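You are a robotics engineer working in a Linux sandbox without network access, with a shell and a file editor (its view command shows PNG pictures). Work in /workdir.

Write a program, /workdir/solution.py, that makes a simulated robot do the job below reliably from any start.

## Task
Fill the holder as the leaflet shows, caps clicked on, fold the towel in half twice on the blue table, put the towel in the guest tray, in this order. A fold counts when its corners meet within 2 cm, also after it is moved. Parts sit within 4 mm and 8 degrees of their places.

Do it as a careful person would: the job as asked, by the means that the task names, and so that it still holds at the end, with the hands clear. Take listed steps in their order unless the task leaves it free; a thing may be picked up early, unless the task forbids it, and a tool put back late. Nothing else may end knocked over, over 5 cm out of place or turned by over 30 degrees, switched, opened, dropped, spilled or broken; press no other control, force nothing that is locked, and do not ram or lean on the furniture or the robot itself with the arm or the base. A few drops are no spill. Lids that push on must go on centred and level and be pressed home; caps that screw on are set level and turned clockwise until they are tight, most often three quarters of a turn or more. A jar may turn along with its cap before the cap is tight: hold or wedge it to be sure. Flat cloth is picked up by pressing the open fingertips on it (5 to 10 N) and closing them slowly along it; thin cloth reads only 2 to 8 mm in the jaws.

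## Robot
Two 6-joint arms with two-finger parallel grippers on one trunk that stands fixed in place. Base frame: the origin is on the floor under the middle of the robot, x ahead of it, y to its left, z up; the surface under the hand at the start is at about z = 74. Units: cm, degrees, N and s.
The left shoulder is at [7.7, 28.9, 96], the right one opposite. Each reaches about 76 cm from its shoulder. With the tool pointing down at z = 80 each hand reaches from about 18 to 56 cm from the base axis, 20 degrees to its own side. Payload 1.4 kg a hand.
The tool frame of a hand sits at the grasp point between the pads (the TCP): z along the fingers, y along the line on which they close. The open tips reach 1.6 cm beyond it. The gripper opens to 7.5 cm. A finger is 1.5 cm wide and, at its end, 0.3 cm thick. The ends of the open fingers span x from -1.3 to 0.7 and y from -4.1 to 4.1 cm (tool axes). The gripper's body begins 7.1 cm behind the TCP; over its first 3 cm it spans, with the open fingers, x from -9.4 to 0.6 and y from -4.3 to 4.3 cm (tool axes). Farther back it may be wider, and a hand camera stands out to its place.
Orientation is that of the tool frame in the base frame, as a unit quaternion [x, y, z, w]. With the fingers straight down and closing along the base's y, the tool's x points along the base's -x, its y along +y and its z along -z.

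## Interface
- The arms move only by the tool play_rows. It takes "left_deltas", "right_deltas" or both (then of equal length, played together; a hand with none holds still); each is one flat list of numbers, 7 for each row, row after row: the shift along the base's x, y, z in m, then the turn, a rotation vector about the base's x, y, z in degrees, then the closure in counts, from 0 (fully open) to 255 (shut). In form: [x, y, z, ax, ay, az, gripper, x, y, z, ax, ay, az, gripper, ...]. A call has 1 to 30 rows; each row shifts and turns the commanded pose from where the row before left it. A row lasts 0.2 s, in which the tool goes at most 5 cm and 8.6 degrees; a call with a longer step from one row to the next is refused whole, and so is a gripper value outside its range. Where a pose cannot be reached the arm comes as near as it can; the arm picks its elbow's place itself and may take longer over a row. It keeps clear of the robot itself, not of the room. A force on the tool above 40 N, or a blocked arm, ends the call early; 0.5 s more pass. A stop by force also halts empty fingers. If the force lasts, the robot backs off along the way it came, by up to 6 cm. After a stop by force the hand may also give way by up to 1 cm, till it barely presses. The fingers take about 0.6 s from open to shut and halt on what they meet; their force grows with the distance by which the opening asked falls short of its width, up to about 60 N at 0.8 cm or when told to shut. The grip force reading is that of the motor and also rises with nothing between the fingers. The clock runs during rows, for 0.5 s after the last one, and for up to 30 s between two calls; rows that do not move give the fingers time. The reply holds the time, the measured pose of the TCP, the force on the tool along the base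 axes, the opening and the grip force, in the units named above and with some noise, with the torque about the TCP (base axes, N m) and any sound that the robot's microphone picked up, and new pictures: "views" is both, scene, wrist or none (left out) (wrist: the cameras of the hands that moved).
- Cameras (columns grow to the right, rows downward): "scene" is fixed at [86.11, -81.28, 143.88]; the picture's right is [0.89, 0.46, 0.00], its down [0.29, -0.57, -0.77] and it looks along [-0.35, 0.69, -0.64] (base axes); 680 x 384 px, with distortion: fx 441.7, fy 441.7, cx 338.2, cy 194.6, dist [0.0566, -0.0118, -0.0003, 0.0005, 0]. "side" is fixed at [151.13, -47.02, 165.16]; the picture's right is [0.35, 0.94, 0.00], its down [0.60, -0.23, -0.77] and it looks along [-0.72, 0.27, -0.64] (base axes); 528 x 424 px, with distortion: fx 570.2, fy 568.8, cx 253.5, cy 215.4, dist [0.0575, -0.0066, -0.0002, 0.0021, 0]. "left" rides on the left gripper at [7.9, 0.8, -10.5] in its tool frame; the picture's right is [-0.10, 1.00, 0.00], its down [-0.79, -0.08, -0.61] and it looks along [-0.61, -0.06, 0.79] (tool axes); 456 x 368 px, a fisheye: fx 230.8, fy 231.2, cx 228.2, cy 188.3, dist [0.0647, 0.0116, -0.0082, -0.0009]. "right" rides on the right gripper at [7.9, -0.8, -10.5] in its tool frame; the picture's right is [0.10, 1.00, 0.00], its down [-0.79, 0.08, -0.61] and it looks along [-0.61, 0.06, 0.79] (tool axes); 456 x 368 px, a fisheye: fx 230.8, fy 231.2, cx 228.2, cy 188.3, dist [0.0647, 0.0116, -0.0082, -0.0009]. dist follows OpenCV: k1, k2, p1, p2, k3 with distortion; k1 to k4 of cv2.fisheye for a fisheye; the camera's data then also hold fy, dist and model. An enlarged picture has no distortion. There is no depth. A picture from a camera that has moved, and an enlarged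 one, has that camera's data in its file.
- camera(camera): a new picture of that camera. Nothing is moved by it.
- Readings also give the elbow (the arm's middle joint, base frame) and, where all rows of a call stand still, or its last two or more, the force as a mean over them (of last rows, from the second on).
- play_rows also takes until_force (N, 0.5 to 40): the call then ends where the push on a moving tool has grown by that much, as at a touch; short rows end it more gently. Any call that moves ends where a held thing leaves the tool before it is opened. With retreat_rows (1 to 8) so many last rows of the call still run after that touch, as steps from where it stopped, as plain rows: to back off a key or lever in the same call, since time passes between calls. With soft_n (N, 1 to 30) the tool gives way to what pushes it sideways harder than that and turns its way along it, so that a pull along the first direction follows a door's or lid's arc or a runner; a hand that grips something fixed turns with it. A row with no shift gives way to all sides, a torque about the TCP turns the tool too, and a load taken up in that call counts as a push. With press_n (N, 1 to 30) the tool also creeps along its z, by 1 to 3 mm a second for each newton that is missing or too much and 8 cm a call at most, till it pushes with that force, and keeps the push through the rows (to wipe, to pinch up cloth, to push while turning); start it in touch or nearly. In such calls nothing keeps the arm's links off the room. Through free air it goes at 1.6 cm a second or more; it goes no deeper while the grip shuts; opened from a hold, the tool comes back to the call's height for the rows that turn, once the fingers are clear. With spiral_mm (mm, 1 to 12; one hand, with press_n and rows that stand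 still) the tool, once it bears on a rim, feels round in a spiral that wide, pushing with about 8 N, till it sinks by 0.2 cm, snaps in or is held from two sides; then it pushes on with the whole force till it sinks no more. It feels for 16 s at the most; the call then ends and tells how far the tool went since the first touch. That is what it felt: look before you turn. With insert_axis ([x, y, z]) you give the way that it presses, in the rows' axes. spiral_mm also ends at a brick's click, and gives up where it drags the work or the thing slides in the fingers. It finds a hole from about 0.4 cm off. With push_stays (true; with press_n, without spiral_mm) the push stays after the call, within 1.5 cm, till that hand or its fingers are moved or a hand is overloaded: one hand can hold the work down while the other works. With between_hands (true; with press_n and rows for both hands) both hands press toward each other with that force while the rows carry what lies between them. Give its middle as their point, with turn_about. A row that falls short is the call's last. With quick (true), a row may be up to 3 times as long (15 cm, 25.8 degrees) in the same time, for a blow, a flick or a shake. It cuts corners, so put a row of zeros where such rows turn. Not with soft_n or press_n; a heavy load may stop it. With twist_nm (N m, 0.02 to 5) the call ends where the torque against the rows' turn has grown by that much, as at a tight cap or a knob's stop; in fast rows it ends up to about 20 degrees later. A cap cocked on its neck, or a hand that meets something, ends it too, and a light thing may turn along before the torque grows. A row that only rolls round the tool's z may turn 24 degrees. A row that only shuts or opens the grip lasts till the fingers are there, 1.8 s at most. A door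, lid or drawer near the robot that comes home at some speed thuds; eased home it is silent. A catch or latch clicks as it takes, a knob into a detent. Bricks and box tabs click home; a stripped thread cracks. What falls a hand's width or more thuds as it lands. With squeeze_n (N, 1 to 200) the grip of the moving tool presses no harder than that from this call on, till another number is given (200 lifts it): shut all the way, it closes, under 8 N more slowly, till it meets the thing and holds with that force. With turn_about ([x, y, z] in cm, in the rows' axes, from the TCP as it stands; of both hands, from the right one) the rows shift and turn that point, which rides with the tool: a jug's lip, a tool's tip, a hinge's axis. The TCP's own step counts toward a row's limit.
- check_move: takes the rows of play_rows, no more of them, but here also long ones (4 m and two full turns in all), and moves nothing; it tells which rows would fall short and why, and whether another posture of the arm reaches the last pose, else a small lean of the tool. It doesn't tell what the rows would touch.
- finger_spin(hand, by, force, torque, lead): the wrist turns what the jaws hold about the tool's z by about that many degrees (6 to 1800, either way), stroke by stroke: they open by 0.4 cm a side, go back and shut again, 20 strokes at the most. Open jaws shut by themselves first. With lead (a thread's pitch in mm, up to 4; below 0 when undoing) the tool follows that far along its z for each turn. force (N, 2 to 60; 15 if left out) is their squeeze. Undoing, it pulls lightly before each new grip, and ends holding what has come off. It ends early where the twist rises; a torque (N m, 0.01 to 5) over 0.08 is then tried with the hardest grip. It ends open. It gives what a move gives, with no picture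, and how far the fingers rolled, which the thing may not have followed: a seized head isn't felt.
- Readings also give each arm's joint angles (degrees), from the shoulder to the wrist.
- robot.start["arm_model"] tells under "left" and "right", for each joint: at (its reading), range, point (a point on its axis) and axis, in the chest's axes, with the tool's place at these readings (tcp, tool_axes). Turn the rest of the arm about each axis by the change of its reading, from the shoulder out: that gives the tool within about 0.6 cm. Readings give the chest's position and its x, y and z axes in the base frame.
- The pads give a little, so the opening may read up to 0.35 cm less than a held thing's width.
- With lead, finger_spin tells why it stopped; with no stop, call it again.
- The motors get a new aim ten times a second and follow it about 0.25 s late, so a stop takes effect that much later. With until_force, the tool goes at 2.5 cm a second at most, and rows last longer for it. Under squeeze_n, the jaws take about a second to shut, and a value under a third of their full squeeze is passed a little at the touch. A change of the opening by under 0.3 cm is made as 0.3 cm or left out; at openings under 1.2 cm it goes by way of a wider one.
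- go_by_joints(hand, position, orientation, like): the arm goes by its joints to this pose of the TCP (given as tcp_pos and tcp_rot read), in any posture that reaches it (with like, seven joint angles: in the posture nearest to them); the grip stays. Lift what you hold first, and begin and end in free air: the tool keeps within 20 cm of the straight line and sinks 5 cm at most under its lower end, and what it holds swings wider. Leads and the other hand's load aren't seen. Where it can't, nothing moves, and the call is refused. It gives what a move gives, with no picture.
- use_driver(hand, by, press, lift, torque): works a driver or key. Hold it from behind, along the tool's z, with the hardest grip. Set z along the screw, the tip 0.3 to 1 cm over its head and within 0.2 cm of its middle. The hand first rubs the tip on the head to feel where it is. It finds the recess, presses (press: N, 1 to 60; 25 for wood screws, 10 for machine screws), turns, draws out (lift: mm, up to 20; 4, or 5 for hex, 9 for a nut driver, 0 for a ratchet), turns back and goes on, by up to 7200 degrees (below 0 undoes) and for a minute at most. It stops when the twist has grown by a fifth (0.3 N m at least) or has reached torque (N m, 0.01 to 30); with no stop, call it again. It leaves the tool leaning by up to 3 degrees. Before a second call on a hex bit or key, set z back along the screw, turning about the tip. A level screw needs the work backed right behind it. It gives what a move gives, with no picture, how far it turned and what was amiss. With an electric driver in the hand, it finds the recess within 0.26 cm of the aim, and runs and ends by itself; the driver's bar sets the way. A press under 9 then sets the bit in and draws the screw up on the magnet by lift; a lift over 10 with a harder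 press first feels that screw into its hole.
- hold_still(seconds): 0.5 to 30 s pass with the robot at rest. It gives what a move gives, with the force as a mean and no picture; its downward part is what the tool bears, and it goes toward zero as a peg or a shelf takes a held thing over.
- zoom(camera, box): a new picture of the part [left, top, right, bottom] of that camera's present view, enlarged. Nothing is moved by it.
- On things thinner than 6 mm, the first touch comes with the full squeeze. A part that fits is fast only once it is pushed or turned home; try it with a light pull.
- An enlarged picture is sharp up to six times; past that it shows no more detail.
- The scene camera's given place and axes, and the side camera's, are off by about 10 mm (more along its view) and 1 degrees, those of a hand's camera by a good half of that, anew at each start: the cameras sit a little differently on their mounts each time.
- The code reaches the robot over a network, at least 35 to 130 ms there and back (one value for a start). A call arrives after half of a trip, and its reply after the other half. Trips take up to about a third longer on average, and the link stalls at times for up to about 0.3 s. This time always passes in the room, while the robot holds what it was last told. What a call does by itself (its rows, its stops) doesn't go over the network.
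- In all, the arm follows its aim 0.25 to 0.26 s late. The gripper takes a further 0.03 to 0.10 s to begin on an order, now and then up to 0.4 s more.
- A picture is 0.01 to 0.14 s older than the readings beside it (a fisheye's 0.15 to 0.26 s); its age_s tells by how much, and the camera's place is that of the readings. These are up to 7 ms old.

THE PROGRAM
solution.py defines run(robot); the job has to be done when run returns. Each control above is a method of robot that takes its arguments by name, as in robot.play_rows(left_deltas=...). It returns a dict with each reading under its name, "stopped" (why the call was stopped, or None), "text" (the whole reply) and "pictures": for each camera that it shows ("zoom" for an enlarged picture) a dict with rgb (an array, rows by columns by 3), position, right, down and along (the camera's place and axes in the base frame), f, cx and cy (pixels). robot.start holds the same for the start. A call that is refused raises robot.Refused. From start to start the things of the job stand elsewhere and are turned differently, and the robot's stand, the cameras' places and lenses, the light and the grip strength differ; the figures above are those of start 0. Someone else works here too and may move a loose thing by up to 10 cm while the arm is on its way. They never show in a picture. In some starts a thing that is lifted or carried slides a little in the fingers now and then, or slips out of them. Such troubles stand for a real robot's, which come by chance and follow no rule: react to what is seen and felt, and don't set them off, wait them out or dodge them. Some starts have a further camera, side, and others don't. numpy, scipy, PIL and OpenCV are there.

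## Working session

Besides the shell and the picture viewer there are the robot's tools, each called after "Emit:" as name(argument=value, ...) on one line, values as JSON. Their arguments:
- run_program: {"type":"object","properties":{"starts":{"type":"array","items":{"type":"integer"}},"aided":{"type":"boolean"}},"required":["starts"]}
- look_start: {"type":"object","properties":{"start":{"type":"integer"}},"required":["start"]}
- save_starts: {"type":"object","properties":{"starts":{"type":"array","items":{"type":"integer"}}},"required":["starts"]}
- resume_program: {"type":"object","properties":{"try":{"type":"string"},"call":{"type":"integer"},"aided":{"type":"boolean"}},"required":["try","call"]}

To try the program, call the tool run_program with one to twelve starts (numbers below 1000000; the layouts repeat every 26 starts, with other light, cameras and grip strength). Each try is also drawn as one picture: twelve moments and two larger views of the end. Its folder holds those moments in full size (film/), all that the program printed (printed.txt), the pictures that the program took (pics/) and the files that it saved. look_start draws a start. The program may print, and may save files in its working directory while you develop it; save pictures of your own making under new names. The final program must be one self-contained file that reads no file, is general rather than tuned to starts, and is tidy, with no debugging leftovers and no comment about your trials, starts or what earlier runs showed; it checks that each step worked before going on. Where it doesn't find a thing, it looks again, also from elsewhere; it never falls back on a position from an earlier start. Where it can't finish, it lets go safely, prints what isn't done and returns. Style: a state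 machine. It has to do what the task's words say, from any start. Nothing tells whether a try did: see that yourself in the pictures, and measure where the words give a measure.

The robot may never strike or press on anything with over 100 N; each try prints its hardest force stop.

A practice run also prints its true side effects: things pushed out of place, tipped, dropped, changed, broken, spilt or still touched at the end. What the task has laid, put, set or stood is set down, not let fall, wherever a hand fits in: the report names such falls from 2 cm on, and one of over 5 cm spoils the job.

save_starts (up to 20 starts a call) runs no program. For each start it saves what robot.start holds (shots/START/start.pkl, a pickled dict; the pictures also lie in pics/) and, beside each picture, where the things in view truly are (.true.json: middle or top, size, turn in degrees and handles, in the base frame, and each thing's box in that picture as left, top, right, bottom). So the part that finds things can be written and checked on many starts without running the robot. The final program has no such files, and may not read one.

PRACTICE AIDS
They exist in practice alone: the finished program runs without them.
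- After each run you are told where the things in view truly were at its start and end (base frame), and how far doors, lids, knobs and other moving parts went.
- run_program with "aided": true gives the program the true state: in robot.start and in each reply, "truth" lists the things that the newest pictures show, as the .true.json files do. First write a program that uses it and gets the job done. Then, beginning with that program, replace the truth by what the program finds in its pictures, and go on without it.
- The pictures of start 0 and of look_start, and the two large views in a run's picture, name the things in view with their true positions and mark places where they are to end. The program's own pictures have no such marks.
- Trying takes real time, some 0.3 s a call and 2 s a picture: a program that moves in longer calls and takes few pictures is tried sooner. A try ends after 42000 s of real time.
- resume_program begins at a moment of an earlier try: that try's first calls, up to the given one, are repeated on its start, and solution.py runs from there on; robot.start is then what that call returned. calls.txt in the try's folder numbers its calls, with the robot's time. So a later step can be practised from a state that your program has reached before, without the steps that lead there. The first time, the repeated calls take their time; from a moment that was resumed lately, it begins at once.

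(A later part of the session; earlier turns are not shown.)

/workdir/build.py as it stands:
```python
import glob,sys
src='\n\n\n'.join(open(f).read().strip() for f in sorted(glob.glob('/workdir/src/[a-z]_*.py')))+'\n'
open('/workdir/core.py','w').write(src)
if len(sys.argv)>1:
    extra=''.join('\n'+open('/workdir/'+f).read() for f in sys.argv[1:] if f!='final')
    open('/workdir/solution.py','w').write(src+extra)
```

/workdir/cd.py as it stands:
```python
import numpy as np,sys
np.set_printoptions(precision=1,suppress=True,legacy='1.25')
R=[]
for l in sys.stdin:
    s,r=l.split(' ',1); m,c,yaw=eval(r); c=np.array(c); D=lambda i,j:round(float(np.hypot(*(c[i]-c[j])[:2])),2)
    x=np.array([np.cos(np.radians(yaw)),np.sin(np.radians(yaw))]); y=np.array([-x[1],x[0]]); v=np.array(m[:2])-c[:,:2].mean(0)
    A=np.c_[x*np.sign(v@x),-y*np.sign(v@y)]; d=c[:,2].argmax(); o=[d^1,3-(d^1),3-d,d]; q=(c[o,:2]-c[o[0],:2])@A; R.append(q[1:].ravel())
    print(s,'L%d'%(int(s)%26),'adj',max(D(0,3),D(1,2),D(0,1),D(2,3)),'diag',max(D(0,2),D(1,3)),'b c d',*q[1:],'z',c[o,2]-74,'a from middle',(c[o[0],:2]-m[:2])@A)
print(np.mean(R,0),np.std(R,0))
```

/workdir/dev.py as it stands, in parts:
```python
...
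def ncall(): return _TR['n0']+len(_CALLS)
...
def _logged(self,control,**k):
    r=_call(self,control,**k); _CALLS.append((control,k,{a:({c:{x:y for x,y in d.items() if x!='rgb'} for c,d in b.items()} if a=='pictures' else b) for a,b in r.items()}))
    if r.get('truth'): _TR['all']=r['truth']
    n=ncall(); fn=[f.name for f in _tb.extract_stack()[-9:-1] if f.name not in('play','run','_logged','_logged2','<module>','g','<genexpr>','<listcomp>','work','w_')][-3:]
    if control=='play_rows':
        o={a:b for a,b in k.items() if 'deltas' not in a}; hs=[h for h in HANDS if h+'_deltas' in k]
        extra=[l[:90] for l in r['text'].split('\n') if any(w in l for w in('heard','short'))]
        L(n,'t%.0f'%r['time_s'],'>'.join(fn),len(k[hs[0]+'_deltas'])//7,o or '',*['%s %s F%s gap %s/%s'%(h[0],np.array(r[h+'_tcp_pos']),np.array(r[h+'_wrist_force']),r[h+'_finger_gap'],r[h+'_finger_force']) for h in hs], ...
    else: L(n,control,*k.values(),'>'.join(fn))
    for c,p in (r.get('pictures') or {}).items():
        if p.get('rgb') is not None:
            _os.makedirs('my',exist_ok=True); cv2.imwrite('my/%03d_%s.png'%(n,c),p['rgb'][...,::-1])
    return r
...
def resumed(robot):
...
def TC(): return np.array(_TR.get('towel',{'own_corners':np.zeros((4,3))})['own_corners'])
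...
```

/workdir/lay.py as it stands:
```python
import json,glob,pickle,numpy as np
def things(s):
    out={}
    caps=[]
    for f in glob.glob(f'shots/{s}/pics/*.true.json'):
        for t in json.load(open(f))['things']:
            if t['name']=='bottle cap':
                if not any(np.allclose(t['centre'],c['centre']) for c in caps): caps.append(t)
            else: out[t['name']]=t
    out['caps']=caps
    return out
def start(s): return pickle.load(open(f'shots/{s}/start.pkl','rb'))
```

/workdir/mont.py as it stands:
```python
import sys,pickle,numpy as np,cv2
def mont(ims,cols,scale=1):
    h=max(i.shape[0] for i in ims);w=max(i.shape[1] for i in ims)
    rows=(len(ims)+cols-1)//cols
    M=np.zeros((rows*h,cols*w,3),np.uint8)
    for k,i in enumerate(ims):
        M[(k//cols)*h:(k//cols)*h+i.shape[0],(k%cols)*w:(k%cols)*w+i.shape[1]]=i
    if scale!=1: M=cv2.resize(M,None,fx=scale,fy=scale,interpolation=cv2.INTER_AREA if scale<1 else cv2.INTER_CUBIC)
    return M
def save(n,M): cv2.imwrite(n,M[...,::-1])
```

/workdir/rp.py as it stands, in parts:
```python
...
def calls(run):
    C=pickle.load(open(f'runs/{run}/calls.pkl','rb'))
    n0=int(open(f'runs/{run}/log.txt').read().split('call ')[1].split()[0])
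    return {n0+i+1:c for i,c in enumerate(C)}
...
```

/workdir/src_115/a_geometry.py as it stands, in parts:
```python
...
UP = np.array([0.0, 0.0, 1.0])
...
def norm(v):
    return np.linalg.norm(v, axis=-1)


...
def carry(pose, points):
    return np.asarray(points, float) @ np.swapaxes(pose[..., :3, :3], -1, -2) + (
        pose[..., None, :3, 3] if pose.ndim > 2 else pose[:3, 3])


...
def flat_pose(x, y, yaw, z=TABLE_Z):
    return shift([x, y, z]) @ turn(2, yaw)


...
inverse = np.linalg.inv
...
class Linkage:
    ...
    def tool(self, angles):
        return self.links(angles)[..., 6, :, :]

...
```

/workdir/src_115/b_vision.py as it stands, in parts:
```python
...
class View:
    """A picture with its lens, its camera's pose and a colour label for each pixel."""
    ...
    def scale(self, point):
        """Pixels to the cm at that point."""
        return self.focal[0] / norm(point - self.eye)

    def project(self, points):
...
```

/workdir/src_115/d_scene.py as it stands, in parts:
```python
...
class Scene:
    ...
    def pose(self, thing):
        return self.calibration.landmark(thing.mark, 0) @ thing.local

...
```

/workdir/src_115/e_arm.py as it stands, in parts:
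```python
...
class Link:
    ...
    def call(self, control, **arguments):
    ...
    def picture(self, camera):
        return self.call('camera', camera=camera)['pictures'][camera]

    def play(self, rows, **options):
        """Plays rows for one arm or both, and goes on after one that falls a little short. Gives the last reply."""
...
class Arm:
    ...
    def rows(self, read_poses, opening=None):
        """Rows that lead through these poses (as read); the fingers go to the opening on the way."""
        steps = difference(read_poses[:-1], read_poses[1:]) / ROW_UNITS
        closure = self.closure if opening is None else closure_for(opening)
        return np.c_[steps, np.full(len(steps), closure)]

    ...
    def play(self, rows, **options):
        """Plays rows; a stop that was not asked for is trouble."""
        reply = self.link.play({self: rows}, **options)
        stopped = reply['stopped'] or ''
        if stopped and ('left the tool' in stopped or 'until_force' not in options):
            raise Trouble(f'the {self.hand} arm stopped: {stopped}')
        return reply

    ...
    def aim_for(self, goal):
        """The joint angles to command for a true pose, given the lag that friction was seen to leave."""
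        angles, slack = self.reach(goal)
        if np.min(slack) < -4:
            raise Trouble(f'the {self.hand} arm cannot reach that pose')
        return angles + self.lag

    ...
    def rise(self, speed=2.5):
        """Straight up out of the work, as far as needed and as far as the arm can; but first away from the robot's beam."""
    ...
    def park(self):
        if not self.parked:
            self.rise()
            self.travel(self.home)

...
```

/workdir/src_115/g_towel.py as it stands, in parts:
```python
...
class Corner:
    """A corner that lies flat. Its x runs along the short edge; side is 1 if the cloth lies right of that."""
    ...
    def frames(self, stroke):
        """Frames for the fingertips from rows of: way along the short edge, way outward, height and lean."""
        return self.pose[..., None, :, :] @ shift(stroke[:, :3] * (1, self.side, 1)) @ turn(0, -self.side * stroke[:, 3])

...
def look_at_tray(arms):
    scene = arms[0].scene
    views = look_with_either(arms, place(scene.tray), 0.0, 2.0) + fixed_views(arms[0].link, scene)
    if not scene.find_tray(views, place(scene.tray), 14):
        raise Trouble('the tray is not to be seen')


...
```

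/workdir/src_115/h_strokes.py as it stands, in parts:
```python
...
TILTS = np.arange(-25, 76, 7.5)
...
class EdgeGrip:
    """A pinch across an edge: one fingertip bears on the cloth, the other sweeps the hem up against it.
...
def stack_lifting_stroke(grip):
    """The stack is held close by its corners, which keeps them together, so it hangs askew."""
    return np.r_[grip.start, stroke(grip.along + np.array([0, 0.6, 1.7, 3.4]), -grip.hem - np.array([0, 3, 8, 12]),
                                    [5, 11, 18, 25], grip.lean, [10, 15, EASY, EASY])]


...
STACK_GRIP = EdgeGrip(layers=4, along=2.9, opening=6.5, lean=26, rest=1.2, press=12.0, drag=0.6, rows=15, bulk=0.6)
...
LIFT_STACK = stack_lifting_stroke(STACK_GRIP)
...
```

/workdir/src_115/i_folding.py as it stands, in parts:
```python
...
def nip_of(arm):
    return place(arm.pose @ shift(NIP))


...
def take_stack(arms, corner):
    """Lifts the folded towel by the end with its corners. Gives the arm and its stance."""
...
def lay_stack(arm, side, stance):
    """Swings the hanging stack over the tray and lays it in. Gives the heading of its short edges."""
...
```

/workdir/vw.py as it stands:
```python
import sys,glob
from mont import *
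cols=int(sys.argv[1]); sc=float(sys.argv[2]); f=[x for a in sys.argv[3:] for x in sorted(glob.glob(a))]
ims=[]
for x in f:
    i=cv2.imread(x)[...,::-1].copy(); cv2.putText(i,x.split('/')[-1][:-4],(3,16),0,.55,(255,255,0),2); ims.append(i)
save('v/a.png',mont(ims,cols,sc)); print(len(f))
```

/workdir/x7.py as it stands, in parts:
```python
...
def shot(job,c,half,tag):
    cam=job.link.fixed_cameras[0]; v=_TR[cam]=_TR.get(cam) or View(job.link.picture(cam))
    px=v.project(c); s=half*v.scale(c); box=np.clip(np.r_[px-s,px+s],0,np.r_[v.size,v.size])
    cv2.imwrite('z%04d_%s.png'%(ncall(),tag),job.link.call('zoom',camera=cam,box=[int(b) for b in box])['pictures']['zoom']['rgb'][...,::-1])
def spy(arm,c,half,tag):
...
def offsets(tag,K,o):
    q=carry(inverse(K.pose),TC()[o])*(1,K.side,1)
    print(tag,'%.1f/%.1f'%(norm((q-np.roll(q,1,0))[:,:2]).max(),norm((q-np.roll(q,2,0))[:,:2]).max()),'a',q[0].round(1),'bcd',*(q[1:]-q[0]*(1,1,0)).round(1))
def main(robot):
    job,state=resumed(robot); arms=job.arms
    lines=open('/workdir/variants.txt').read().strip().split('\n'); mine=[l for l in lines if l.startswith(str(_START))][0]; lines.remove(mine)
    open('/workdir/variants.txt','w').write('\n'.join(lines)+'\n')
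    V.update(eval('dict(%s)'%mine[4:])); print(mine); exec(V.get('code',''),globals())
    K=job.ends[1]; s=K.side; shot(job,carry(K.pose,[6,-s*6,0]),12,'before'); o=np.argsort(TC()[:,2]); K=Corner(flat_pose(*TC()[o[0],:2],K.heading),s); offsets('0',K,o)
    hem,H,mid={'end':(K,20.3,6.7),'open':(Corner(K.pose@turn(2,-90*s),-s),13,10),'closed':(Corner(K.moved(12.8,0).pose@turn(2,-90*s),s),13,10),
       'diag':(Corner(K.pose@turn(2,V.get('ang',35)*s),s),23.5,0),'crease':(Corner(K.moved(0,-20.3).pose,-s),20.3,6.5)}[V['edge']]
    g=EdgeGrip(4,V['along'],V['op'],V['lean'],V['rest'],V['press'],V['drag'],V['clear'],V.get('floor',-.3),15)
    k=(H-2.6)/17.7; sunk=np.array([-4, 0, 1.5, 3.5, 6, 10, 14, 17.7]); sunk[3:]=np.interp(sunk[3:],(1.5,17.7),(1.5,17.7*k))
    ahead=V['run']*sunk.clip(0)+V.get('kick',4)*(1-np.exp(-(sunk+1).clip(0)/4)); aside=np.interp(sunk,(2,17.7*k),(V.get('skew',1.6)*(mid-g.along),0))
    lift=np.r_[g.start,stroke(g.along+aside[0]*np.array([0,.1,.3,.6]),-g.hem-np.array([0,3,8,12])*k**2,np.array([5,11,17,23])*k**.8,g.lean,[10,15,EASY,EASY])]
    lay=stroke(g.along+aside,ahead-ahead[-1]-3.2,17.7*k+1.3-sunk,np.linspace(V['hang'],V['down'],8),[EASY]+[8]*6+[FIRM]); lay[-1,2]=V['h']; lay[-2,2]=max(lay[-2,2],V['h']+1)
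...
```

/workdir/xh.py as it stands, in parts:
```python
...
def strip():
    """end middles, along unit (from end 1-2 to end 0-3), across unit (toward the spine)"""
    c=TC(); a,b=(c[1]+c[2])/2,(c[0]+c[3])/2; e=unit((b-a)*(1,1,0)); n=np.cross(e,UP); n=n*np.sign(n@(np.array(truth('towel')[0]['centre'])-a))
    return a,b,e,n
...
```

```bash
cd /workdir && cat > x8.py <<'E'
V=dict(open=4.,pause=0)
def shot(job,c,half,tag):
    for cam in job.link.fixed_cameras[-1:]:
        v=_TR[cam]=_TR.get(cam) or View(job.link.picture(cam))
        px=v.project(c); s=half*v.scale(c); box=np.clip(np.r_[px-s,px+s],0,np.r_[v.size,v.size])
        cv2.imwrite('z%04d_%s.png'%(ncall(),tag),job.link.call('zoom',camera=cam,box=[int(b) for b in box])['pictures']['zoom']['rgb'][...,::-1])
def offsets(tag,K,o,arm=None):
    q=carry(inverse(K.pose),TC()[o])*(1,K.side,1)
    more=('nip',(carry(inverse(K.pose),nip_of(arm))*(1,K.side,1)).round(1),'lean',round(np.degrees(np.arcsin(-K.side*arm.pose[:3,2]@K.pose[:3,1])))) if arm else ()
    print(tag,'%.1f/%.1f'%(norm((q-np.roll(q,1,0))[:,:2]).max(),norm((q-np.roll(q,2,0))[:,:2]).max()),re.sub(r'\[ ','[',re.sub(' +',' ',' '.join(map(str,('a',q[0].round(1),'bcd',*(q[1:]-q[0]*(1,1,0)).round(1),*more))))))
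def main(robot):
    job,state=resumed(robot); arms=job.arms
    lines=open('/workdir/variants.txt').read().strip().split('\n'); mine=[l for l in lines if l.startswith(str(_START))][0]; lines.remove(mine)
    open('/workdir/variants.txt','w').write('\n'.join(lines)+'\n')
    V.update(eval('dict(%s)'%mine[4:])); print(mine); exec(V.get('code',''),globals())
    for f in V.get('use','').split(): exec(open('/workdir/'+f+'.py').read(),globals())
    K=job.ends[1]; s=K.side; shot(job,carry(K.pose,[6,-s*6,0]),12,'before'); o=np.argsort(TC()[:,2]); K=Corner(flat_pose(*TC()[o[0],:2],K.heading),s); offsets('0',K,o)
    global release,take_hold
    th,rl=take_hold,release
    def take_hold(p):
        th(p); print(p.arm.hand,'gap',p.arm.gap); offsets('p',K,o,p.arm)
    def release(arms,*a):
        arm=arms[0]; C=_sys._getframe(1).f_locals['corner']; P=_sys._getframe(1).f_locals['poses']; at=carry(C.pose,[3,-s*3,1.5])
        offsets('l',C,o,arm)
        if V['pause']: arm.link.call('hold_still',seconds=V['pause']); offsets('w',C,o,arm)
        shot(job,at,9,'laid')
        if 'rel' in V:
            R0=np.array([[STACK_GRIP.along,-2,1.3,0,0]]); at_=lambda r:C.frames(R0+(*r[:4],0))[0]@inverse(C.frames(R0)[0])@P[-1]
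            R=np.r_[[[0,0,0,0,0]],V['rel']]
            for a,b in zip(R[:-1],R[1:]):
                Q=np.linspace(a,b,6)[1:]
                r=arm.link.play({arm:arm.rows(np.concatenate([[arm.command],arm.linkage.tool(arm.aim_for(np.array([at_(r) for r in Q])))]),Q[:,4])})
                if r['stopped']: print(r['stopped'][:70])
                offsets('r',C,o,arm)
            shot(job,at,9,'open'); arm.rise(1.5)
        else: rl(arms,*a)
        shot(job,at,9,'free'); offsets('F',C,o)
    look_at_tray(arms)
    arm,st=take_stack(arms,job.ends[1]); print('tilt',TILTS[st]); shot(job,nip_of(arm)-6*UP,12,'hang'); lay_stack(arm,s,st)
    arm.park()
def keep(*a): pass
E
grep -n "== stow" runs/114_start293/log.txt runs/114_start286/log.txt runs/114_start294/log.txt runs/114_start276/log.txt
echo "114_start276/snap/902.pkl:902" >> resume.txt
echo "276 pause=1" > variants.txt; python build.py dev.py x8.py
```

```text
runs/114_start293/log.txt:507:== stow call 348 real 1029
runs/114_start293/log.txt:793:== stow call 545 real 2081
runs/114_start293/log.txt:1032:== stow call 707 real 3194
runs/114_start293/log.txt:1339:== stow call 913 real 4749
runs/114_start286/log.txt:865:== stow call 601 real 2028
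runs/114_start286/log.txt:1078:== stow call 748 real 2922
runs/114_start286/log.txt:1330:== stow call 922 real 4076
runs/114_start294/log.txt:630:== stow call 433 real 1446
runs/114_start294/log.txt:911:== stow call 632 real 2464
runs/114_start294/log.txt:1207:== stow call 838 real 3780
runs/114_start294/log.txt:1484:== stow call 1027 real 5007
runs/114_start276/log.txt:612:== stow call 426 real 1401
runs/114_start276/log.txt:1283:== stow call 902 real 4010
runs/114_start276/log.txt:1539:== stow call 1078 real 5158
```

Emit:
resume_program(try="114_start276", call=902, aided=true)

```text
start 276: the program ran to its end; ended at 1861 s after 25 calls; force stops 0; side effects: none; picture: runs/116_start276/film.png
truly, at the start (base frame, cm): mini shampoo bottle middle [36.3, -7.2, 77.6], turned 46.0 degrees; mini hair oil bottle middle [21.5, 8.5, 77.6], turned 44.0 degrees; mini body wash bottle middle [27.3, 11.8, 77.6], turned -112.0 degrees; mini lotion bottle middle [49.8, 18.4, 77.6], turned -54.0 degrees; talc shaker middle [50.9, 29.9, 77.3], turned 132.0 degrees; bottle cap middle [42.7, 35.5, 74.8], turned 35.0 degrees; bottle cap middle [31.3, 40.8, 74.8], turned 17.0 degrees; bottle cap middle [30.2, 0.8, 74.8], turned -6.0 degrees; bottle cap middle [50.4, 7.9, 74.8], turned -76.0 degrees; towel middle [57.3, -15.8, 76.4], its own corners [[51.0, -8.3, 74.3], [56.1, -20.8, 74.3], [56.6, -24.3, 78.3], [57.0, -3.5, 74.5]], 23% lying open; blue table top [64.3, 4.9, 74.0], turned -45.0 degrees; tray top [76.8, -30.0, 74.5], turned -45.0 degrees; bottle holder middle [63.3, 3.9, 75.2], turned -45.0 degrees
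truly, at the end (base frame, cm): mini shampoo bottle middle [55.3, 11.9, 78.4], turned 77.0 degrees; mini hair oil bottle middle [59.3, 7.8, 78.4], turned 150.0 degrees; mini body wash bottle middle [63.1, 3.9, 78.4], turned -36.0 degrees; mini lotion bottle middle [67.1, 0.0, 78.4], turned -66.0 degrees; talc shaker middle [71.3, -4.0, 78.1], turned 106.0 degrees; bottle cap middle [67.1, 0.0, 81.9], turned 1.0 degrees; bottle cap middle [59.3, 7.8, 81.9], turned -44.0 degrees; bottle cap middle [63.1, 3.9, 81.9], turned 20.0 degrees; bottle cap middle [55.3, 11.9, 81.9], turned -129.0 degrees; towel middle [74.1, -28.4, 75.9], its own corners [[63.7, -31.0, 74.8], [63.7, -31.1, 76.6], [63.2, -32.1, 75.7], [63.0, -31.6, 75.2]], 25% lying open; blue table top [64.3, 4.9, 74.0], turned -45.0 degrees; tray top [76.8, -30.0, 74.5], turned -45.0 degrees
276 pause=1
0 1.4/1.4 a [0. 0. 0.3] bcd [-0.4 0.1 0.9] [0.4 0.1 1.5] [-0.1 -1.3 2.1]
right gap 1.16
p 0.9/0.9 a [0.3 -0.7 0.5] bcd [-0.1 0.9 1.2] [0.3 0.8 2.2] [0.3 0.7 3.9] nip [3.1 -1.3 0.4] lean 29
tilt 27.5
l 0.9/1.0 a [1.1 -1.8 1.8] bcd [0. 0.6 3.1] [0.4 0.2 4.7] [0.9 0.2 5.9] nip [3.5 -3.2 2.4] lean 21
w 0.9/1.0 a [1.1 -1.8 1.8] bcd [0. 0.6 3.1] [0.4 0.2 4.7] [0.9 0.2 5.9] nip [3.5 -3.2 2.4] lean 21
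F 1.1/1.2 a [0.6 0. 0.8] bcd [-0.1 0.9 1.2] [0.4 1.1 1.7] [0.1 0.1 2.6]
```

```bash
cd /workdir; ls runs/116_start276/; grep -v camera runs/116_start276/log.txt | cut -c1-200; python vw.py 2 1 'runs/116_start276/z*'
```

```text
calls.pkl
calls.txt
film
film.png
log.txt
my
pics
printed.txt
solution.py
start.pkl
z0903_before.png
z0915_hang.png
z0922_laid.png
z0925_free.png
904 zoom scene [286, 188, 397, 299] _run_code>main>shot
905 t1809 look_at>travel>pass_through 8  r [ 62.29 -42.59  95.09] F[-3.   1.3  0.1] gap 7.48/0.1 
909 t1816 hover>travel>pass_through 9  r [ 54.85 -18.79  86.22] F[-3.4 -0.1 -1.1] gap 6.47/0.1 
      sight_corner ## right score 0.98 moved [0.2 0.2 1. ] {0: [-0.1, -0.3, 0.3], 1: [-0.1, -1.6, 2.1], 2: [0.2, -0.3, 1.5], 3: [-0.5, -0.2, 0.9]} 
911 t1818 take_hold>hover>line 4  r [ 53.73 -18.33  80.48] F[-2.5 -0.4  0.3] gap 6.47/0.1 
912 t1819 take_hold>hover>approach 4  r [ 53.79 -18.23  78.26] F[-1.2  0.4  0.7] gap 6.47/0.1 
      approach [ 0.21 -0.14  0.56 -0.22 -0.1  -0.42]
913 t1821 take_hold>take_hold>take_hold 6 {'squeeze_n': 200} r [ 53.55 -18.27  75.93] F[-0.2  0.2 14.8] gap 6.44/0.1 
914 t1825 take_hold>take_hold>take_hold 16  r [ 54.41 -18.86  75.86] F[ 0.5 -0.9 14. ] gap 1.16/57.1 
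      nip_hem ## op 6.5 right calls 6 gap 1.16 57.1 stray [-0.1  0.1] nip [ 3.  -1.6  0.4] tilt 28 side -1 {0: [0.2, -1.0, 0.5], 1: [0.5, -0.3, 3.9], 2: [0.5, -0.1, 2.2], 3: [0.1, -0.1, 1.2]}
915 t1829 take_stack>sweep>sweep 16  r [45.58 -5.16 99.78] F[ 0.   0.6 -0.9] gap 1.1/53.5 
916 zoom scene [255, 91, 367, 203] _run_code>main>shot
917 t1839 lay_stack>sweep>sweep 27  r [ 82.15 -22.34  97.22] F[-3.  -0.5  0.4] gap 1.01/48.4 
921 t1845 lay_stack>sweep>sweep 22  r [ 67.   -31.21  77.91] F[-0.2 -0.2  1. ] gap 0.84/59.5 
922 hold_still 1 main>lay_stack>release
923 zoom scene [357, 259, 454, 356] lay_stack>release>shot
924 t1854 release>release>release 6  r [ 66.16 -31.5   77.12] F[-0.1  0.4  0.5] gap 4.03/0.2 
925 t1856 release>rise>line 9  r [ 66.41 -31.45  86.42] F[-0.4  0.2  0.1] gap 4.03/0.2 
  ## released [[63.7, -31.0, 74.8], [63.7, -31.1, 76.6], [63.2, -32.1, 75.7], [63.0, -31.6, 75.2]] open 0.25 d03,12 0.9 1.1 01,23 0.1 0.5 02,13 1.2 0.9
      release 
926 zoom scene [357, 259, 454, 356] lay_stack>release>shot
927 t1861 park>travel>pass_through 19  r [ 19.91 -49.98 100.61] F[ 0.1 -1.5 -0.1] gap 4.03/0.0 
4
```

View /workdir/v/a.png

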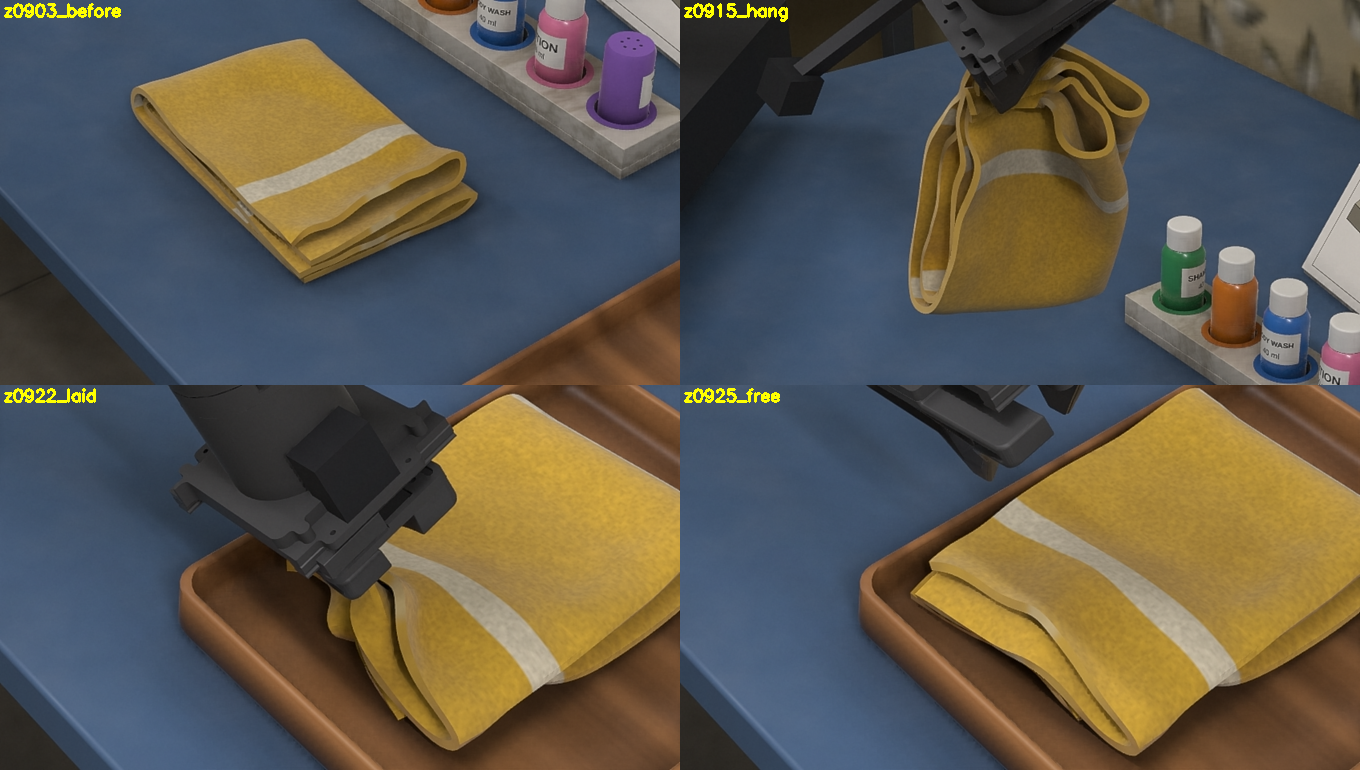

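```bash
cd /workdir && for s in 297 299 301 303; do echo $s; cat runs/115_start$s/printed.txt; done; tail -42 runs/115_start297/calls.txt | cut -c1-170; tail -22 runs/115_start299/calls.txt | cut -c1-170
```

```text
297
Setback in put: the cap does not go into its place.
Setback in shake_out: the hands stopped: stopped in row 13 (right hand): the held thing left the tool; the commanded pose is now the measured one.
Setback in shake_out: the fingers have missed the towel.
Setback in spread_out: the hands stopped: stopped in row 16 (right hand): the held thing left the tool; the commanded pose is now the measured one.
Setback in shake_out: the hands stopped: stopped in row 11 (right hand): the held thing left the tool; the commanded pose is now the measured one.
Setback in shake_out: the hands stopped: stopped in row 8 (left hand): the held thing left the tool; the commanded pose is now the measured one.
Done: the holder is filled and the folded towel lies in the tray.
299
Done: the holder is filled and the folded towel lies in the tray.
301
Setback in shake_out: the hands stopped: stopped in row 10 (right hand): the held thing left the tool; the commanded pose is now the measured one.
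Setback in spread_out: the hands stopped: stopped in row 6 (right hand): the held thing left the tool; the commanded pose is now the measured one.
Setback in spread_out: the hands stopped: stopped in row 12 (right hand): the held thing left the tool; the commanded pose is now the measured one.
Setback in shake_out: the hands stopped: stopped in row 16 (right hand): the held thing left the tool; the commanded pose is now the measured one.
Done: the holder is filled and the folded towel lies in the tray.
303
Setback in shake_out: the hands stopped: stopped in row 10 (right hand): the held thing left the tool; the commanded pose is now the measured one.
Setback in spread_out: the hands stopped: stopped in row 20 (left hand): the held thing left the tool; the commanded pose is now the measured one.
Done: the holder is filled and the folded towel lies in the tray.
1142 2470.7 s play_rows
1143 2472.1 s play_rows
1144 2473.9 s play_rows
1145 2476.5 s play_rows
1146 2480.8 s play_rows
1147 2480.9 s camera
1148 2482.7 s play_rows
1149 2484.1 s play_rows
1150 2485.8 s play_rows
1151 2487.6 s play_rows
1152 2489.0 s play_rows
1153 2489.8 s play_rows
1154 2494.8 s play_rows
1155 2494.9 s camera
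1156 2497.2 s play_rows
1157 2497.3 s camera
1158 2499.6 s play_rows
1159 2499.7 s camera
1160 2500.1 s camera
1161 2500.4 s camera
1162 2506.3 s play_rows
1163 2506.4 s camera
1164 2508.0 s play_rows
1165 2509.4 s play_rows
1166 2511.2 s play_rows
1167 2515.6 s play_rows
1168 2519.3 s play_rows
1169 2527.9 s play_rows
1170 2528.0 s camera
1171 2528.2 s camera
1172 2528.3 s camera
1173 2533.4 s play_rows
1174 2545.2 s play_rows
1175 2547.6 s play_rows
1176 2547.7 s camera
1177 2547.8 s camera
1178 2548.7 s play_rows
1179 2550.0 s play_rows
1180 2550.2 s camera
1181 2551.3 s play_rows
1182 2551.4 s camera
1183 2556.1 s play_rows
393 707.2 s camera
394 712.2 s play_rows
395 712.3 s camera
396 713.8 s play_rows
397 715.1 s play_rows
398 716.9 s play_rows
399 721.4 s play_rows
400 725.2 s play_rows
401 731.6 s play_rows
402 731.6 s camera
403 731.8 s camera
404 731.9 s camera
405 736.9 s play_rows
406 739.2 s play_rows
407 741.6 s play_rows
408 741.7 s camera
409 741.8 s camera
410 743.7 s play_rows
411 743.8 s camera
412 745.1 s play_rows
413 745.2 s camera
414 747.8 s play_rows
```

```bash
cd /workdir && for s in 295 296 297 298 299 300 301 302 303 304 305 306; do echo -n "$s: "; tail -24 runs/115_start$s/calls.txt | awk '{if(p)printf "%s%.1f ", ($4=="camera"?"c":""), $2-p; p=$2} END{print ""}'; done; ls runs/115_start297/pics | tail -24; cat q39.py
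```

```text
295: c0.1 7.4 c0.1 1.5 1.4 1.7 4.3 3.8 5.5 c0.0 c0.2 c0.0 5.0 6.8 2.4 c0.0 c0.1 0.8 2.4 c0.1 1.0 c0.1 3.2 
296: c0.1 c0.1 4.6 c0.0 1.5 1.4 1.7 4.3 3.5 6.4 c0.0 c0.2 c0.0 5.0 2.2 2.3 c0.1 c0.0 2.7 c0.0 1.1 c0.0 3.5 
297: c0.3 5.9 c0.1 1.6 1.4 1.8 4.4 3.7 8.6 c0.1 c0.2 c0.1 5.1 11.8 2.4 c0.1 c0.1 0.9 1.3 c0.2 1.1 c0.1 4.7 
298: c0.1 5.7 c0.0 1.5 1.4 1.8 3.7 3.8 7.0 c0.0 c0.1 c0.1 5.2 2.4 2.3 c0.1 c0.1 0.8 2.3 c0.1 1.1 c0.0 3.4 
299: c0.1 c0.1 5.0 c0.1 1.5 1.3 1.8 4.5 3.8 6.4 c0.0 c0.2 c0.1 5.0 2.3 2.4 c0.1 c0.1 1.9 c0.1 1.3 c0.1 2.6 
300: c0.0 5.8 c0.0 1.5 1.4 1.9 4.3 3.7 8.8 c0.1 c0.1 c0.1 5.0 2.2 2.3 c0.1 c0.1 0.8 1.4 c0.0 1.1 c0.1 4.4 
301: c0.1 4.9 c0.1 1.6 1.5 1.8 4.0 3.9 8.4 c0.1 c0.3 c0.1 5.3 2.0 2.5 c0.1 c0.1 0.9 1.3 c0.2 1.1 c0.1 4.5 
302: c0.2 c0.1 6.3 c0.1 1.5 1.4 1.8 4.5 3.8 9.9 c0.1 c0.1 c0.1 5.0 7.0 2.4 c0.1 c0.1 2.3 c0.1 2.0 c0.1 4.9 
303: c0.1 c0.1 3.8 c0.0 1.5 1.5 1.7 4.3 3.8 5.9 c0.0 c0.1 c0.1 5.2 2.2 2.4 c0.0 c0.1 1.6 c0.1 1.5 c0.0 3.7 
304: c0.1 5.9 c0.1 1.6 1.4 1.8 3.9 3.8 5.2 c0.1 c0.2 c0.1 5.1 2.5 2.6 c0.1 c0.1 0.9 1.9 c0.2 1.2 c0.1 5.2 
305: c0.1 c0.2 7.6 c0.0 1.5 1.4 1.8 4.3 3.6 6.0 c0.1 c0.1 c0.1 5.0 2.7 2.4 c0.0 c0.1 2.4 c0.1 1.1 c0.0 2.5 
306: c0.1 4.8 c0.1 1.5 1.4 1.9 4.0 3.8 7.3 c0.1 c0.2 c0.1 5.1 7.9 2.4 c0.1 c0.1 0.9 1.2 c0.1 1.1 c0.1 3.3 
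942_left.json
942_left.png
944_left.json
944_left.png
946_left.json
946_left.png
950_right.json
950_right.png
965_left.json
965_left.png
968_right.json
968_right.png
971_left.json
971_left.png
982_left.json
982_left.png
985_right.json
985_right.png
987_right.json
987_right.png
991_left.json
991_left.png
999_left.json
999_left.png
from rp import *
import json
def views(run,last=7):
    fs=sorted(glob.glob(f'runs/{run}/pics/*.json'),key=lambda f:int(os.path.basename(f).split('_')[0]))
    for f in [f for f in fs if 'true' not in f][-last:]:
        p=json.load(open(f)); p['rgb']=cv2.imread(f[:-4]+'png')[...,::-1].copy(); yield os.path.basename(f),View(p)
E_={l.split()[0]:eval(l.split(' ',1)[1]) for l in open('ends115.txt')}
ims=[]
for s in sys.argv[1:]:
    c=np.mean(E_[s][1],0)*.6+.4*np.r_[E_[s][0],76]
    for n,v in views('115_start'+s,4):
        px=v.project(c); h=13*v.scale(c); M=np.array([[150/h,0,150-px[0]*150/h],[0,150/h,150-px[1]*150/h]])
        im=cv2.warpAffine(np.clip(v.image*1.3,0,255).astype(np.uint8),M,(300,300),flags=cv2.INTER_CUBIC); cv2.putText(im,s+' '+n[:-5],(3,14),0,.5,(255,255,255),1); ims.append(im)
show(ims,4)
```

```bash
cd /workdir && python - <<'E'
from rp import *
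for r in sorted(glob.glob('runs/114_*')):
    run=r[5:]; C=calls(run); L=open(r+'/log.txt').read().split('\n'); out=[]
    for l in L:
        if 'lay_stack>release>release' in l:
            n=int(l.split()[0]); h='left' if 'left_deltas' in C[n][1] else 'right'
            out.append((n,round(C[n][2]['time_s']-C[n-1][2]['time_s'],1),C[n][2][h+'_finger_gap'],C[n][2][h+'_finger_force']))
    print(run,out)
E
python - <<'E'
import sys; sys.path.insert(0,'/workdir')
import os; os.chdir('/workdir')
from rp import *
fs=sorted(glob.glob('runs/115_start297/film/*')); print(fs)
E
```

```text
114_start271 [(589, 2.0, 3.98, 0.1), (870, 7.8, 3.77, 0.1)]
114_start272 [(425, 2.0, 3.98, 0.0), (687, 2.5, 3.98, 0.2), (861, 2.2, 4.03, 0.1), (1047, 2.0, 4.0, 0.1)]
114_start274 [(768, 2.4, 4.0, 0.1), (1001, 6.9, 3.94, 0.0)]
114_start276 [(443, 2.1, 4.0, 0.7), (919, 2.3, 3.97, 0.3), (1095, 6.8, 3.97, 0.4)]
114_start278 [(761, 2.5, 4.04, 0.3)]
114_start279 [(604, 7.0, 4.03, 0.3), (830, 7.2, 3.98, 0.2)]
114_start282 [(467, 2.2, 3.96, 0.2), (718, 2.3, 3.96, 0.0), (895, 7.2, 3.98, 0.0), (1176, 2.2, 3.99, 0.1)]
114_start284 [(444, 2.0, 4.03, 0.2), (732, 7.0, 4.03, 0.5), (874, 2.0, 4.0, 0.0), (1048, 2.4, 4.0, 0.2)]
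114_start286 [(618, 7.2, 3.99, 0.1), (765, 2.2, 4.03, 0.1), (939, 2.0, 3.99, 0.0)]
114_start290 [(316, 2.2, 4.01, 0.1), (878, 7.2, 4.03, 0.1)]
114_start293 [(366, 7.0, 3.94, 0.1), (563, 7.0, 3.98, 0.2), (725, 2.1, 3.98, 0.1), (931, 2.2, 3.98, 0.7)]
114_start294 [(452, 2.6, 3.98, 0.1), (651, 2.0, 3.98, 0.2), (857, 1.8, 3.95, 0.0), (1055, 2.0, 4.02, 0.1)]
['runs/115_start297/film/00_0s.png', 'runs/115_start297/film/01_69s.png', 'runs/115_start297/film/02_121s.png', 'runs/115_start297/film/03_250s.png', 'runs/115_start297/film/04_493s.png', 'runs/115_start297/film/05_770s.png', 'runs/115_start297/film/06_954s.png', 'runs/115_start297/film/07_1318s.png', 'runs/115_start297/film/08_1800s.png', 'runs/115_start297/film/09_2341s.png', 'runs/115_start297/film/10_2500s.png', 'runs/115_start297/film/11_2556s.png']
```

```bash
cd /workdir && python cd.py < ends115.txt; cat q35.py | head -30; python q35.py 114 | cut -c1-220
```

```text
295 L9 adj 1.5 diag 1.27 b c d [0.1 0.9] [0.  1.2] [-0.3 -0.2] z [0.8 0.9 1.8 2.9] a from middle [-6.6  8.5]
296 L10 adj 1.72 diag 1.36 b c d [0. 1.] [0.3 1.3] [-0.1 -0.4] z [0.8 0.9 1.6 3.1] a from middle [-6.4  8.6]
297 L11 adj 2.48 diag 2.92 b c d [-0.3  2.5] [0.3 2.9] [-0.4  1.9] z [0.9 0.8 1.  2.5] a from middle [-4.9  7.9]
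298 L12 adj 1.28 diag 1.64 b c d [0.8 1. ] [1.3 1. ] [ 1. -0.] z [0.9 0.9 1.7 2.8] a from middle [-5.9  9.5]
299 L13 adj 1.7 diag 2.42 b c d [-0.5  1.6] [-0.2  2.4] [-0.4  1.3] z [0.8 0.8 1.1 2.2] a from middle [-6.6  7.4]
300 L14 adj 1.27 diag 1.77 b c d [0.6 0.7] [-0.7  0.6] [-0.9 -0.2] z [0.8 0.9 1.1 2.6] a from middle [-5.5  9.4]
301 L15 adj 1.39 diag 1.68 b c d [0.1 1. ] [1.3 1. ] [ 1.  -0.3] z [0.8 0.9 1.6 3.1] a from middle [-4.8  9.8]
302 L16 adj 1.34 diag 1.2 b c d [0.1 0.4] [0.5 0.5] [ 0.1 -0.8] z [1.7 2.5 3.1 4.2] a from middle [-5.9  9.1]
303 L17 adj 1.66 diag 1.32 b c d [0.4 0.8] [0.9 0.8] [-0.2 -0.3] z [0.8 1.1 1.8 2.6] a from middle [-4.5 10.1]
304 L18 adj 1.02 diag 1.62 b c d [0.3 1. ] [-0.5  0.5] [-0.9 -0.1] z [0.8 1.2 1.9 2.8] a from middle [-6.7  8.4]
305 L19 adj 1.12 diag 1.36 b c d [-0.3  0.8] [-0.3  1.3] [-0.2  0.2] z [0.8 1.1 2.  3. ] a from middle [-6.4  8.3]
306 L20 adj 1.32 diag 1.5 b c d [0.6 1.1] [0.4 0.9] [ 0.2 -0.4] z [0.8 0.9 1.8 3.4] a from middle [-6.1  9.1]
[ 0.2  1.1  0.3  1.2 -0.1  0. ] [0.4 0.5 0.6 0.7 0.6 0.7]
import glob,re,sys
for run in sorted(sum((glob.glob('runs/%s_*'%a) for a in sys.argv[2:]),[])):
    L=open(run+'/log.txt').read().split('\n'); st=None
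    for i,l in enumerate(L):
        if l.startswith('=='): st=l.split()[1]
        if 'nip_hem' in l and st==sys.argv[1]:
            j=max(k for k in range(i-6,i) if 'squeeze_n' in L[k])
            F=lambda s:re.search(r'F(\[.*?\])',s).group(1)
            mv=next((re.search(r'moved (\[.*?\])',x).group(1) for x in L[i:i+8] if 'sight_corner' in x),'')
            sq=lambda s:re.sub(r'\s+',' ',s).replace('[ ','[')
            print(run[-3:],sq(F(L[j])),sq(F(L[j+1])),'STOP' if 'stopped' in L[j+1] else '',sq(re.sub(r'calls \d+|stray.*?\]|\d: ','',l[23:])),sq(mv))
```

```bash
cd /workdir && python q40.py 114 | cut -c1-230
```

```text
0.2 271 582 tool z a [0.7 0.1 0.6] b [0.7 0.2 0.7] d [3.0 2.5 2.8] | before [-0.4] pinch [0.5] laid [0.2 0.6 0.8 1.2] open [1.9] free [3.8 4.1 4.3 3.4] h [2.5]
0.2 284 1041 tool z a [0.8 -1.7 -1.7] b [1.5 -0.8 -0.7] d [4.3 2.2 2.2] | before [1.0] pinch [2.1] laid [1.7 1.7 2.2 0.9] open [3.2] free [3.6 4.4 4.4 3.8] h [1.2]
0.2 284 867 tool z a [0.9 -1.6 -1.7] b [1.4 -0.8 -0.7] d [3.8 2.0 2.1] | before [1.1] pinch [2.4] laid [1.8 1.6 1.6 1.1] open [2.3] free [3.2 4.5 4.1 3.9] h [1.0]
0.2 272 854 tool z a [0.7 -0.3 0.1] b [1.3 0.6 1.1] d [4.0 3.2 3.6] | before [0.7] pinch [1.5] laid [1.1 1.1 1.4 1.4] open [3.0] free [3.5 4.7 4.7 4.1] h [1.5]
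0.3 282 460 tool z a [1.0 0.4 0.2] b [1.4 1.1 0.9] d [3.6 3.2 3.1] | before [0.3] pinch [0.8] laid [0.4 1.1 1.5 0.1] open [2.4] free [2.6 3.1 3.4 2.1] h [1.8]
0.3 290 309 tool z a [0.7 1.0 0.7] b [1.3 1.7 1.5] d [3.1 3.3 3.0] | before [0.1] pinch [0.4] laid [0.3 0.6 1.1 0.6] open [2.8] free [3.3 4.1 4.2 2.9] h [1.7]
0.5 293 924 tool z a [0.8 0.8 0.2] b [1.8 1.7 1.6] d [3.7 3.6 3.3] | before [1.2] pinch [0.2] laid [0.5 0.6 1.1 1.1] open [2.7] free [3.8 4.3 4.7 3.8] h [1.4]
0.5 286 611 tool z a [0.8 -0.1 -0.1] b [1.2 0.6 0.8] d [2.8 2.2 2.2] | before [1.2] pinch [0.2] laid [0.0 0.4 1.1 0.4] open [2.1] free [3.5 3.8 4.0 2.7] h [1.4]
0.6 282 888 tool z a [1.0 0.1 -0.1] b [2.0 1.1 1.0] d [4.3 4.0 3.9] | before [0.6] pinch [1.3] laid [0.9 1.2 1.4 0.1] open [2.4] free [2.5 3.5 3.6 3.1] h [1.0]
0.7 274 761 tool z a [1.0 1.0 0.7] b [1.4 1.4 1.5] d [3.6 3.6 3.6] | before [1.0] pinch [0.5] laid [0.7 0.7 1.2 1.0] open [3.1] free [3.5 4.3 4.5 3.7] h [1.4]
0.8 284 725 tool z a [0.8 -1.2 -1.2] b [1.7 -0.3 -0.2] d [3.5 1.8 1.9] | before [1.6] pinch [2.0] laid [1.1 1.4 1.9 0.5] open [2.6] free [3.7 4.6 4.6 3.7] h [1.7]
0.8 284 437 tool z a [0.9 -1.7 -1.8] b [1.7 -0.6 -0.7] d [4.0 1.7 1.9] | before [1.5] pinch [2.4] laid [1.6 1.8 1.9 0.8] open [3.1] free [3.2 3.8 5.0 3.6] h [1.0]
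0.8 294 445 tool z a [0.7 0.7 0.2] b [1.3 1.3 1.2] d [3.6 3.5 3.1] | before [0.8] pinch [0.0] laid [1.3 1.0 1.6 1.7] open [2.1] free [4.0 5.0 5.5 4.8] h [1.0]
0.8 272 680 tool z a [0.3 -0.4 -0.2] b [1.0 0.3 0.8] d [3.4 2.7 3.2] | before [1.1] pinch [1.1] laid [0.8 0.9 1.3 1.0] open [3.2] free [4.4 5.1 5.3 4.3] h [1.6]
0.9 282 711 tool z a [1.4 0.5 0.3] b [2.2 1.7 1.5] d [4.0 3.7 3.5] | before [1.0] pinch [1.9] laid [1.2 1.6 1.7 0.6] open [3.1] free [3.4 4.3 4.4 3.2] h [1.4]
0.9 274 994 tool z a [0.6 0.5 0.4] b [0.8 0.9 0.9] d [3.2 3.3 3.2] | before [0.8] pinch [0.4] laid [0.3 0.6 1.1 1.1] open [1.5] free [3.7 3.8 4.7 3.4] h [1.7]
0.9 290 871 tool z a [0.2 0.5 0.3] b [2.3 2.1 1.8] d [3.2 3.2 3.1] | before [1.2] pinch [0.4] laid [0.2 1.0 1.7 0.8] open [2.3] free [3.4 3.9 4.5 3.1] h [2.0]
1.0 276 436 tool z a [0.7 1.2 0.9] b [1.1 1.3 1.2] d [4.4 4.6 4.2] | before [1.3] pinch [0.2] laid [0.3 0.4 0.8 1.2] open [0.8] free [3.6 4.2 4.7 3.5] h [2.4]
1.0 272 1040 tool z a [0.6 -0.2 0.1] b [1.5 0.8 1.4] d [2.7 2.2 2.6] | before [2.9] pinch [2.1] laid [1.0 1.1 2.1 0.8] open [2.5] free [2.5 3.7 4.3 2.8] h [1.9]
1.0 279 597 tool z a [1.0 1.3 0.9] b [1.7 2.1 1.9] d [4.5 4.8 4.6] | before [0.4] pinch [1.0] laid [0.9 1.1 1.5 1.5] open [3.2] free [3.9 4.7 4.6 3.9] h [1.3]
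1.1 293 556 tool z a [0.8 0.6 0.6] b [0.9 0.8 0.8] d [5.7 5.5 5.2] | before [1.5] pinch [0.6] laid [0.5 0.8 1.5 1.8] open [2.4] free [4.2 5.2 5.0 4.9] h [1.9]
1.1 272 418 tool z a [0.4 -0.4 -0.1] b [1.3 0.5 1.0] d [3.3 2.5 3.0] | before [1.1] pinch [1.3] laid [0.8 1.3 1.9 0.8] open [3.1] free [3.5 4.6 4.6 3.4] h [1.5]
1.1 278 754 tool z a [1.1 0.5 0.6] b [1.4 1.3 1.3] d [4.9 4.9 4.9] | before [1.6] pinch [2.0] laid [1.3 1.8 1.8 1.2] open [2.7] free [3.1 4.3 4.3 4.1] h [1.3]
1.2 282 1169 tool z a [0.9 0.4 0.2] b [1.6 1.1 1.0] d [4.2 3.9 3.9] | before [0.8] pinch [1.0] laid [0.5 1.2 1.6 0.5] open [2.1] free [2.4 3.6 3.4 2.9] h [1.4]
1.2 279 823 tool z a [1.1 1.4 1.3] b [1.5 2.1 1.9] d [5.0 5.4 5.3] | before [1.7] pinch [1.2] laid [1.4 1.3 2.7 1.3] open [3.0] free [4.3 4.9 5.6 4.3] h [2.0]
1.2 271 863 tool z a [0.7 -0.0 0.1] b [0.9 0.3 0.7] d [3.8 3.3 3.4] | before [1.5] pinch [0.4] laid [0.2 0.6 1.0 1.2] open [2.3] free [3.5 4.2 4.3 3.9] h [1.8]
1.3 294 850 tool z a [0.9 0.9 0.8] b [1.8 1.9 1.8] d [3.8 3.7 3.4] | before [1.7] pinch [0.5] laid [1.0 1.4 1.9 1.7] open [3.3] free [5.0 5.9 6.1 5.0] h [1.9]
1.3 294 644 tool z a [1.1 1.2 1.3] b [1.5 1.6 1.5] d [3.9 3.7 3.4] | before [1.5] pinch [0.1] laid [0.9 1.2 2.4 1.9] open [2.5] free [3.6 5.0 5.0 4.7] h [2.0]
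1.4 293 359 tool z a [0.9 0.8 0.4] b [1.5 1.3 1.3] d [4.4 4.3 3.9] | before [1.1] pinch [0.7] laid [0.6 0.9 2.0 1.4] open [1.4] free [2.6 3.8 4.0 3.8] h [1.8]
1.7 286 758 tool z a [0.3 0.1 0.3] b [0.6 0.3 0.4] d [3.1 2.7 2.7] | before [0.4] pinch [-0.0] laid [0.0 0.2 0.5 0.9] open [1.9] free [2.1 4.0 4.2 3.6] h [2.9]
1.8 286 932 tool z a [0.4 -0.1 0.0] b [0.8 0.4 0.7] d [4.1 3.6 3.7] | before [2.0] pinch [0.1] laid [-0.0 0.3 0.7 0.9] open [2.3] free [3.0 4.1 4.4 3.6] h [1.9]
1.8 276 1088 tool z a [0.7 1.1 0.8] b [1.8 2.1 1.8] d [3.4 3.6 3.2] | before [0.5] pinch [0.3] laid [0.4 0.6 1.2 0.7] open [1.4] free [1.6 2.9 3.6 2.4] h [1.9]
2.4 293 718 tool z a [0.8 0.8 1.0] b [0.8 0.8 0.9] d [4.3 4.2 3.9] | before [2.2] pinch [0.2] laid [0.7 0.7 1.0 1.6] open [1.3] free [2.3 3.9 4.3 3.9] h [2.4]
2.4 276 912 tool z a [0.7 0.8 0.3] b [1.5 1.6 1.3] d [3.5 3.8 3.5] | before [0.9] pinch [0.1] laid [-0.0 0.5 0.8 0.9] open [0.5] free [1.8 4.1 4.3 3.2] h [1.9]
2.4 294 1048 tool z a [0.1 0.1 -0.0] b [0.1 0.0 -0.2] d [0.6 19.8 7.2] | before [-0.7] pinch [-0.2] laid [0.4 0.6 3.5 4.5] open [0.6] free [0.6 0.6 3.5 4.5] h [1.1]
```

```bash
cd /workdir && cat >> x8.py <<'E'
def grip(**k):
    global STACK_GRIP,LIFT_STACK
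    STACK_GRIP=EdgeGrip(**{**dict(layers=4, along=2.9, opening=6.5, lean=26, rest=1.2, press=12.0, drag=0.6, rows=15, bulk=0.6),**k}); LIFT_STACK=stack_lifting_stroke(STACK_GRIP)
E
cat > variants.txt <<'E'
276 code='grip(along=1.9)'
276 code='grip(along=2.3)'
276 code='grip(along=3.8)'
E
python build.py dev.py x8.py
```

```text
(no output)
```

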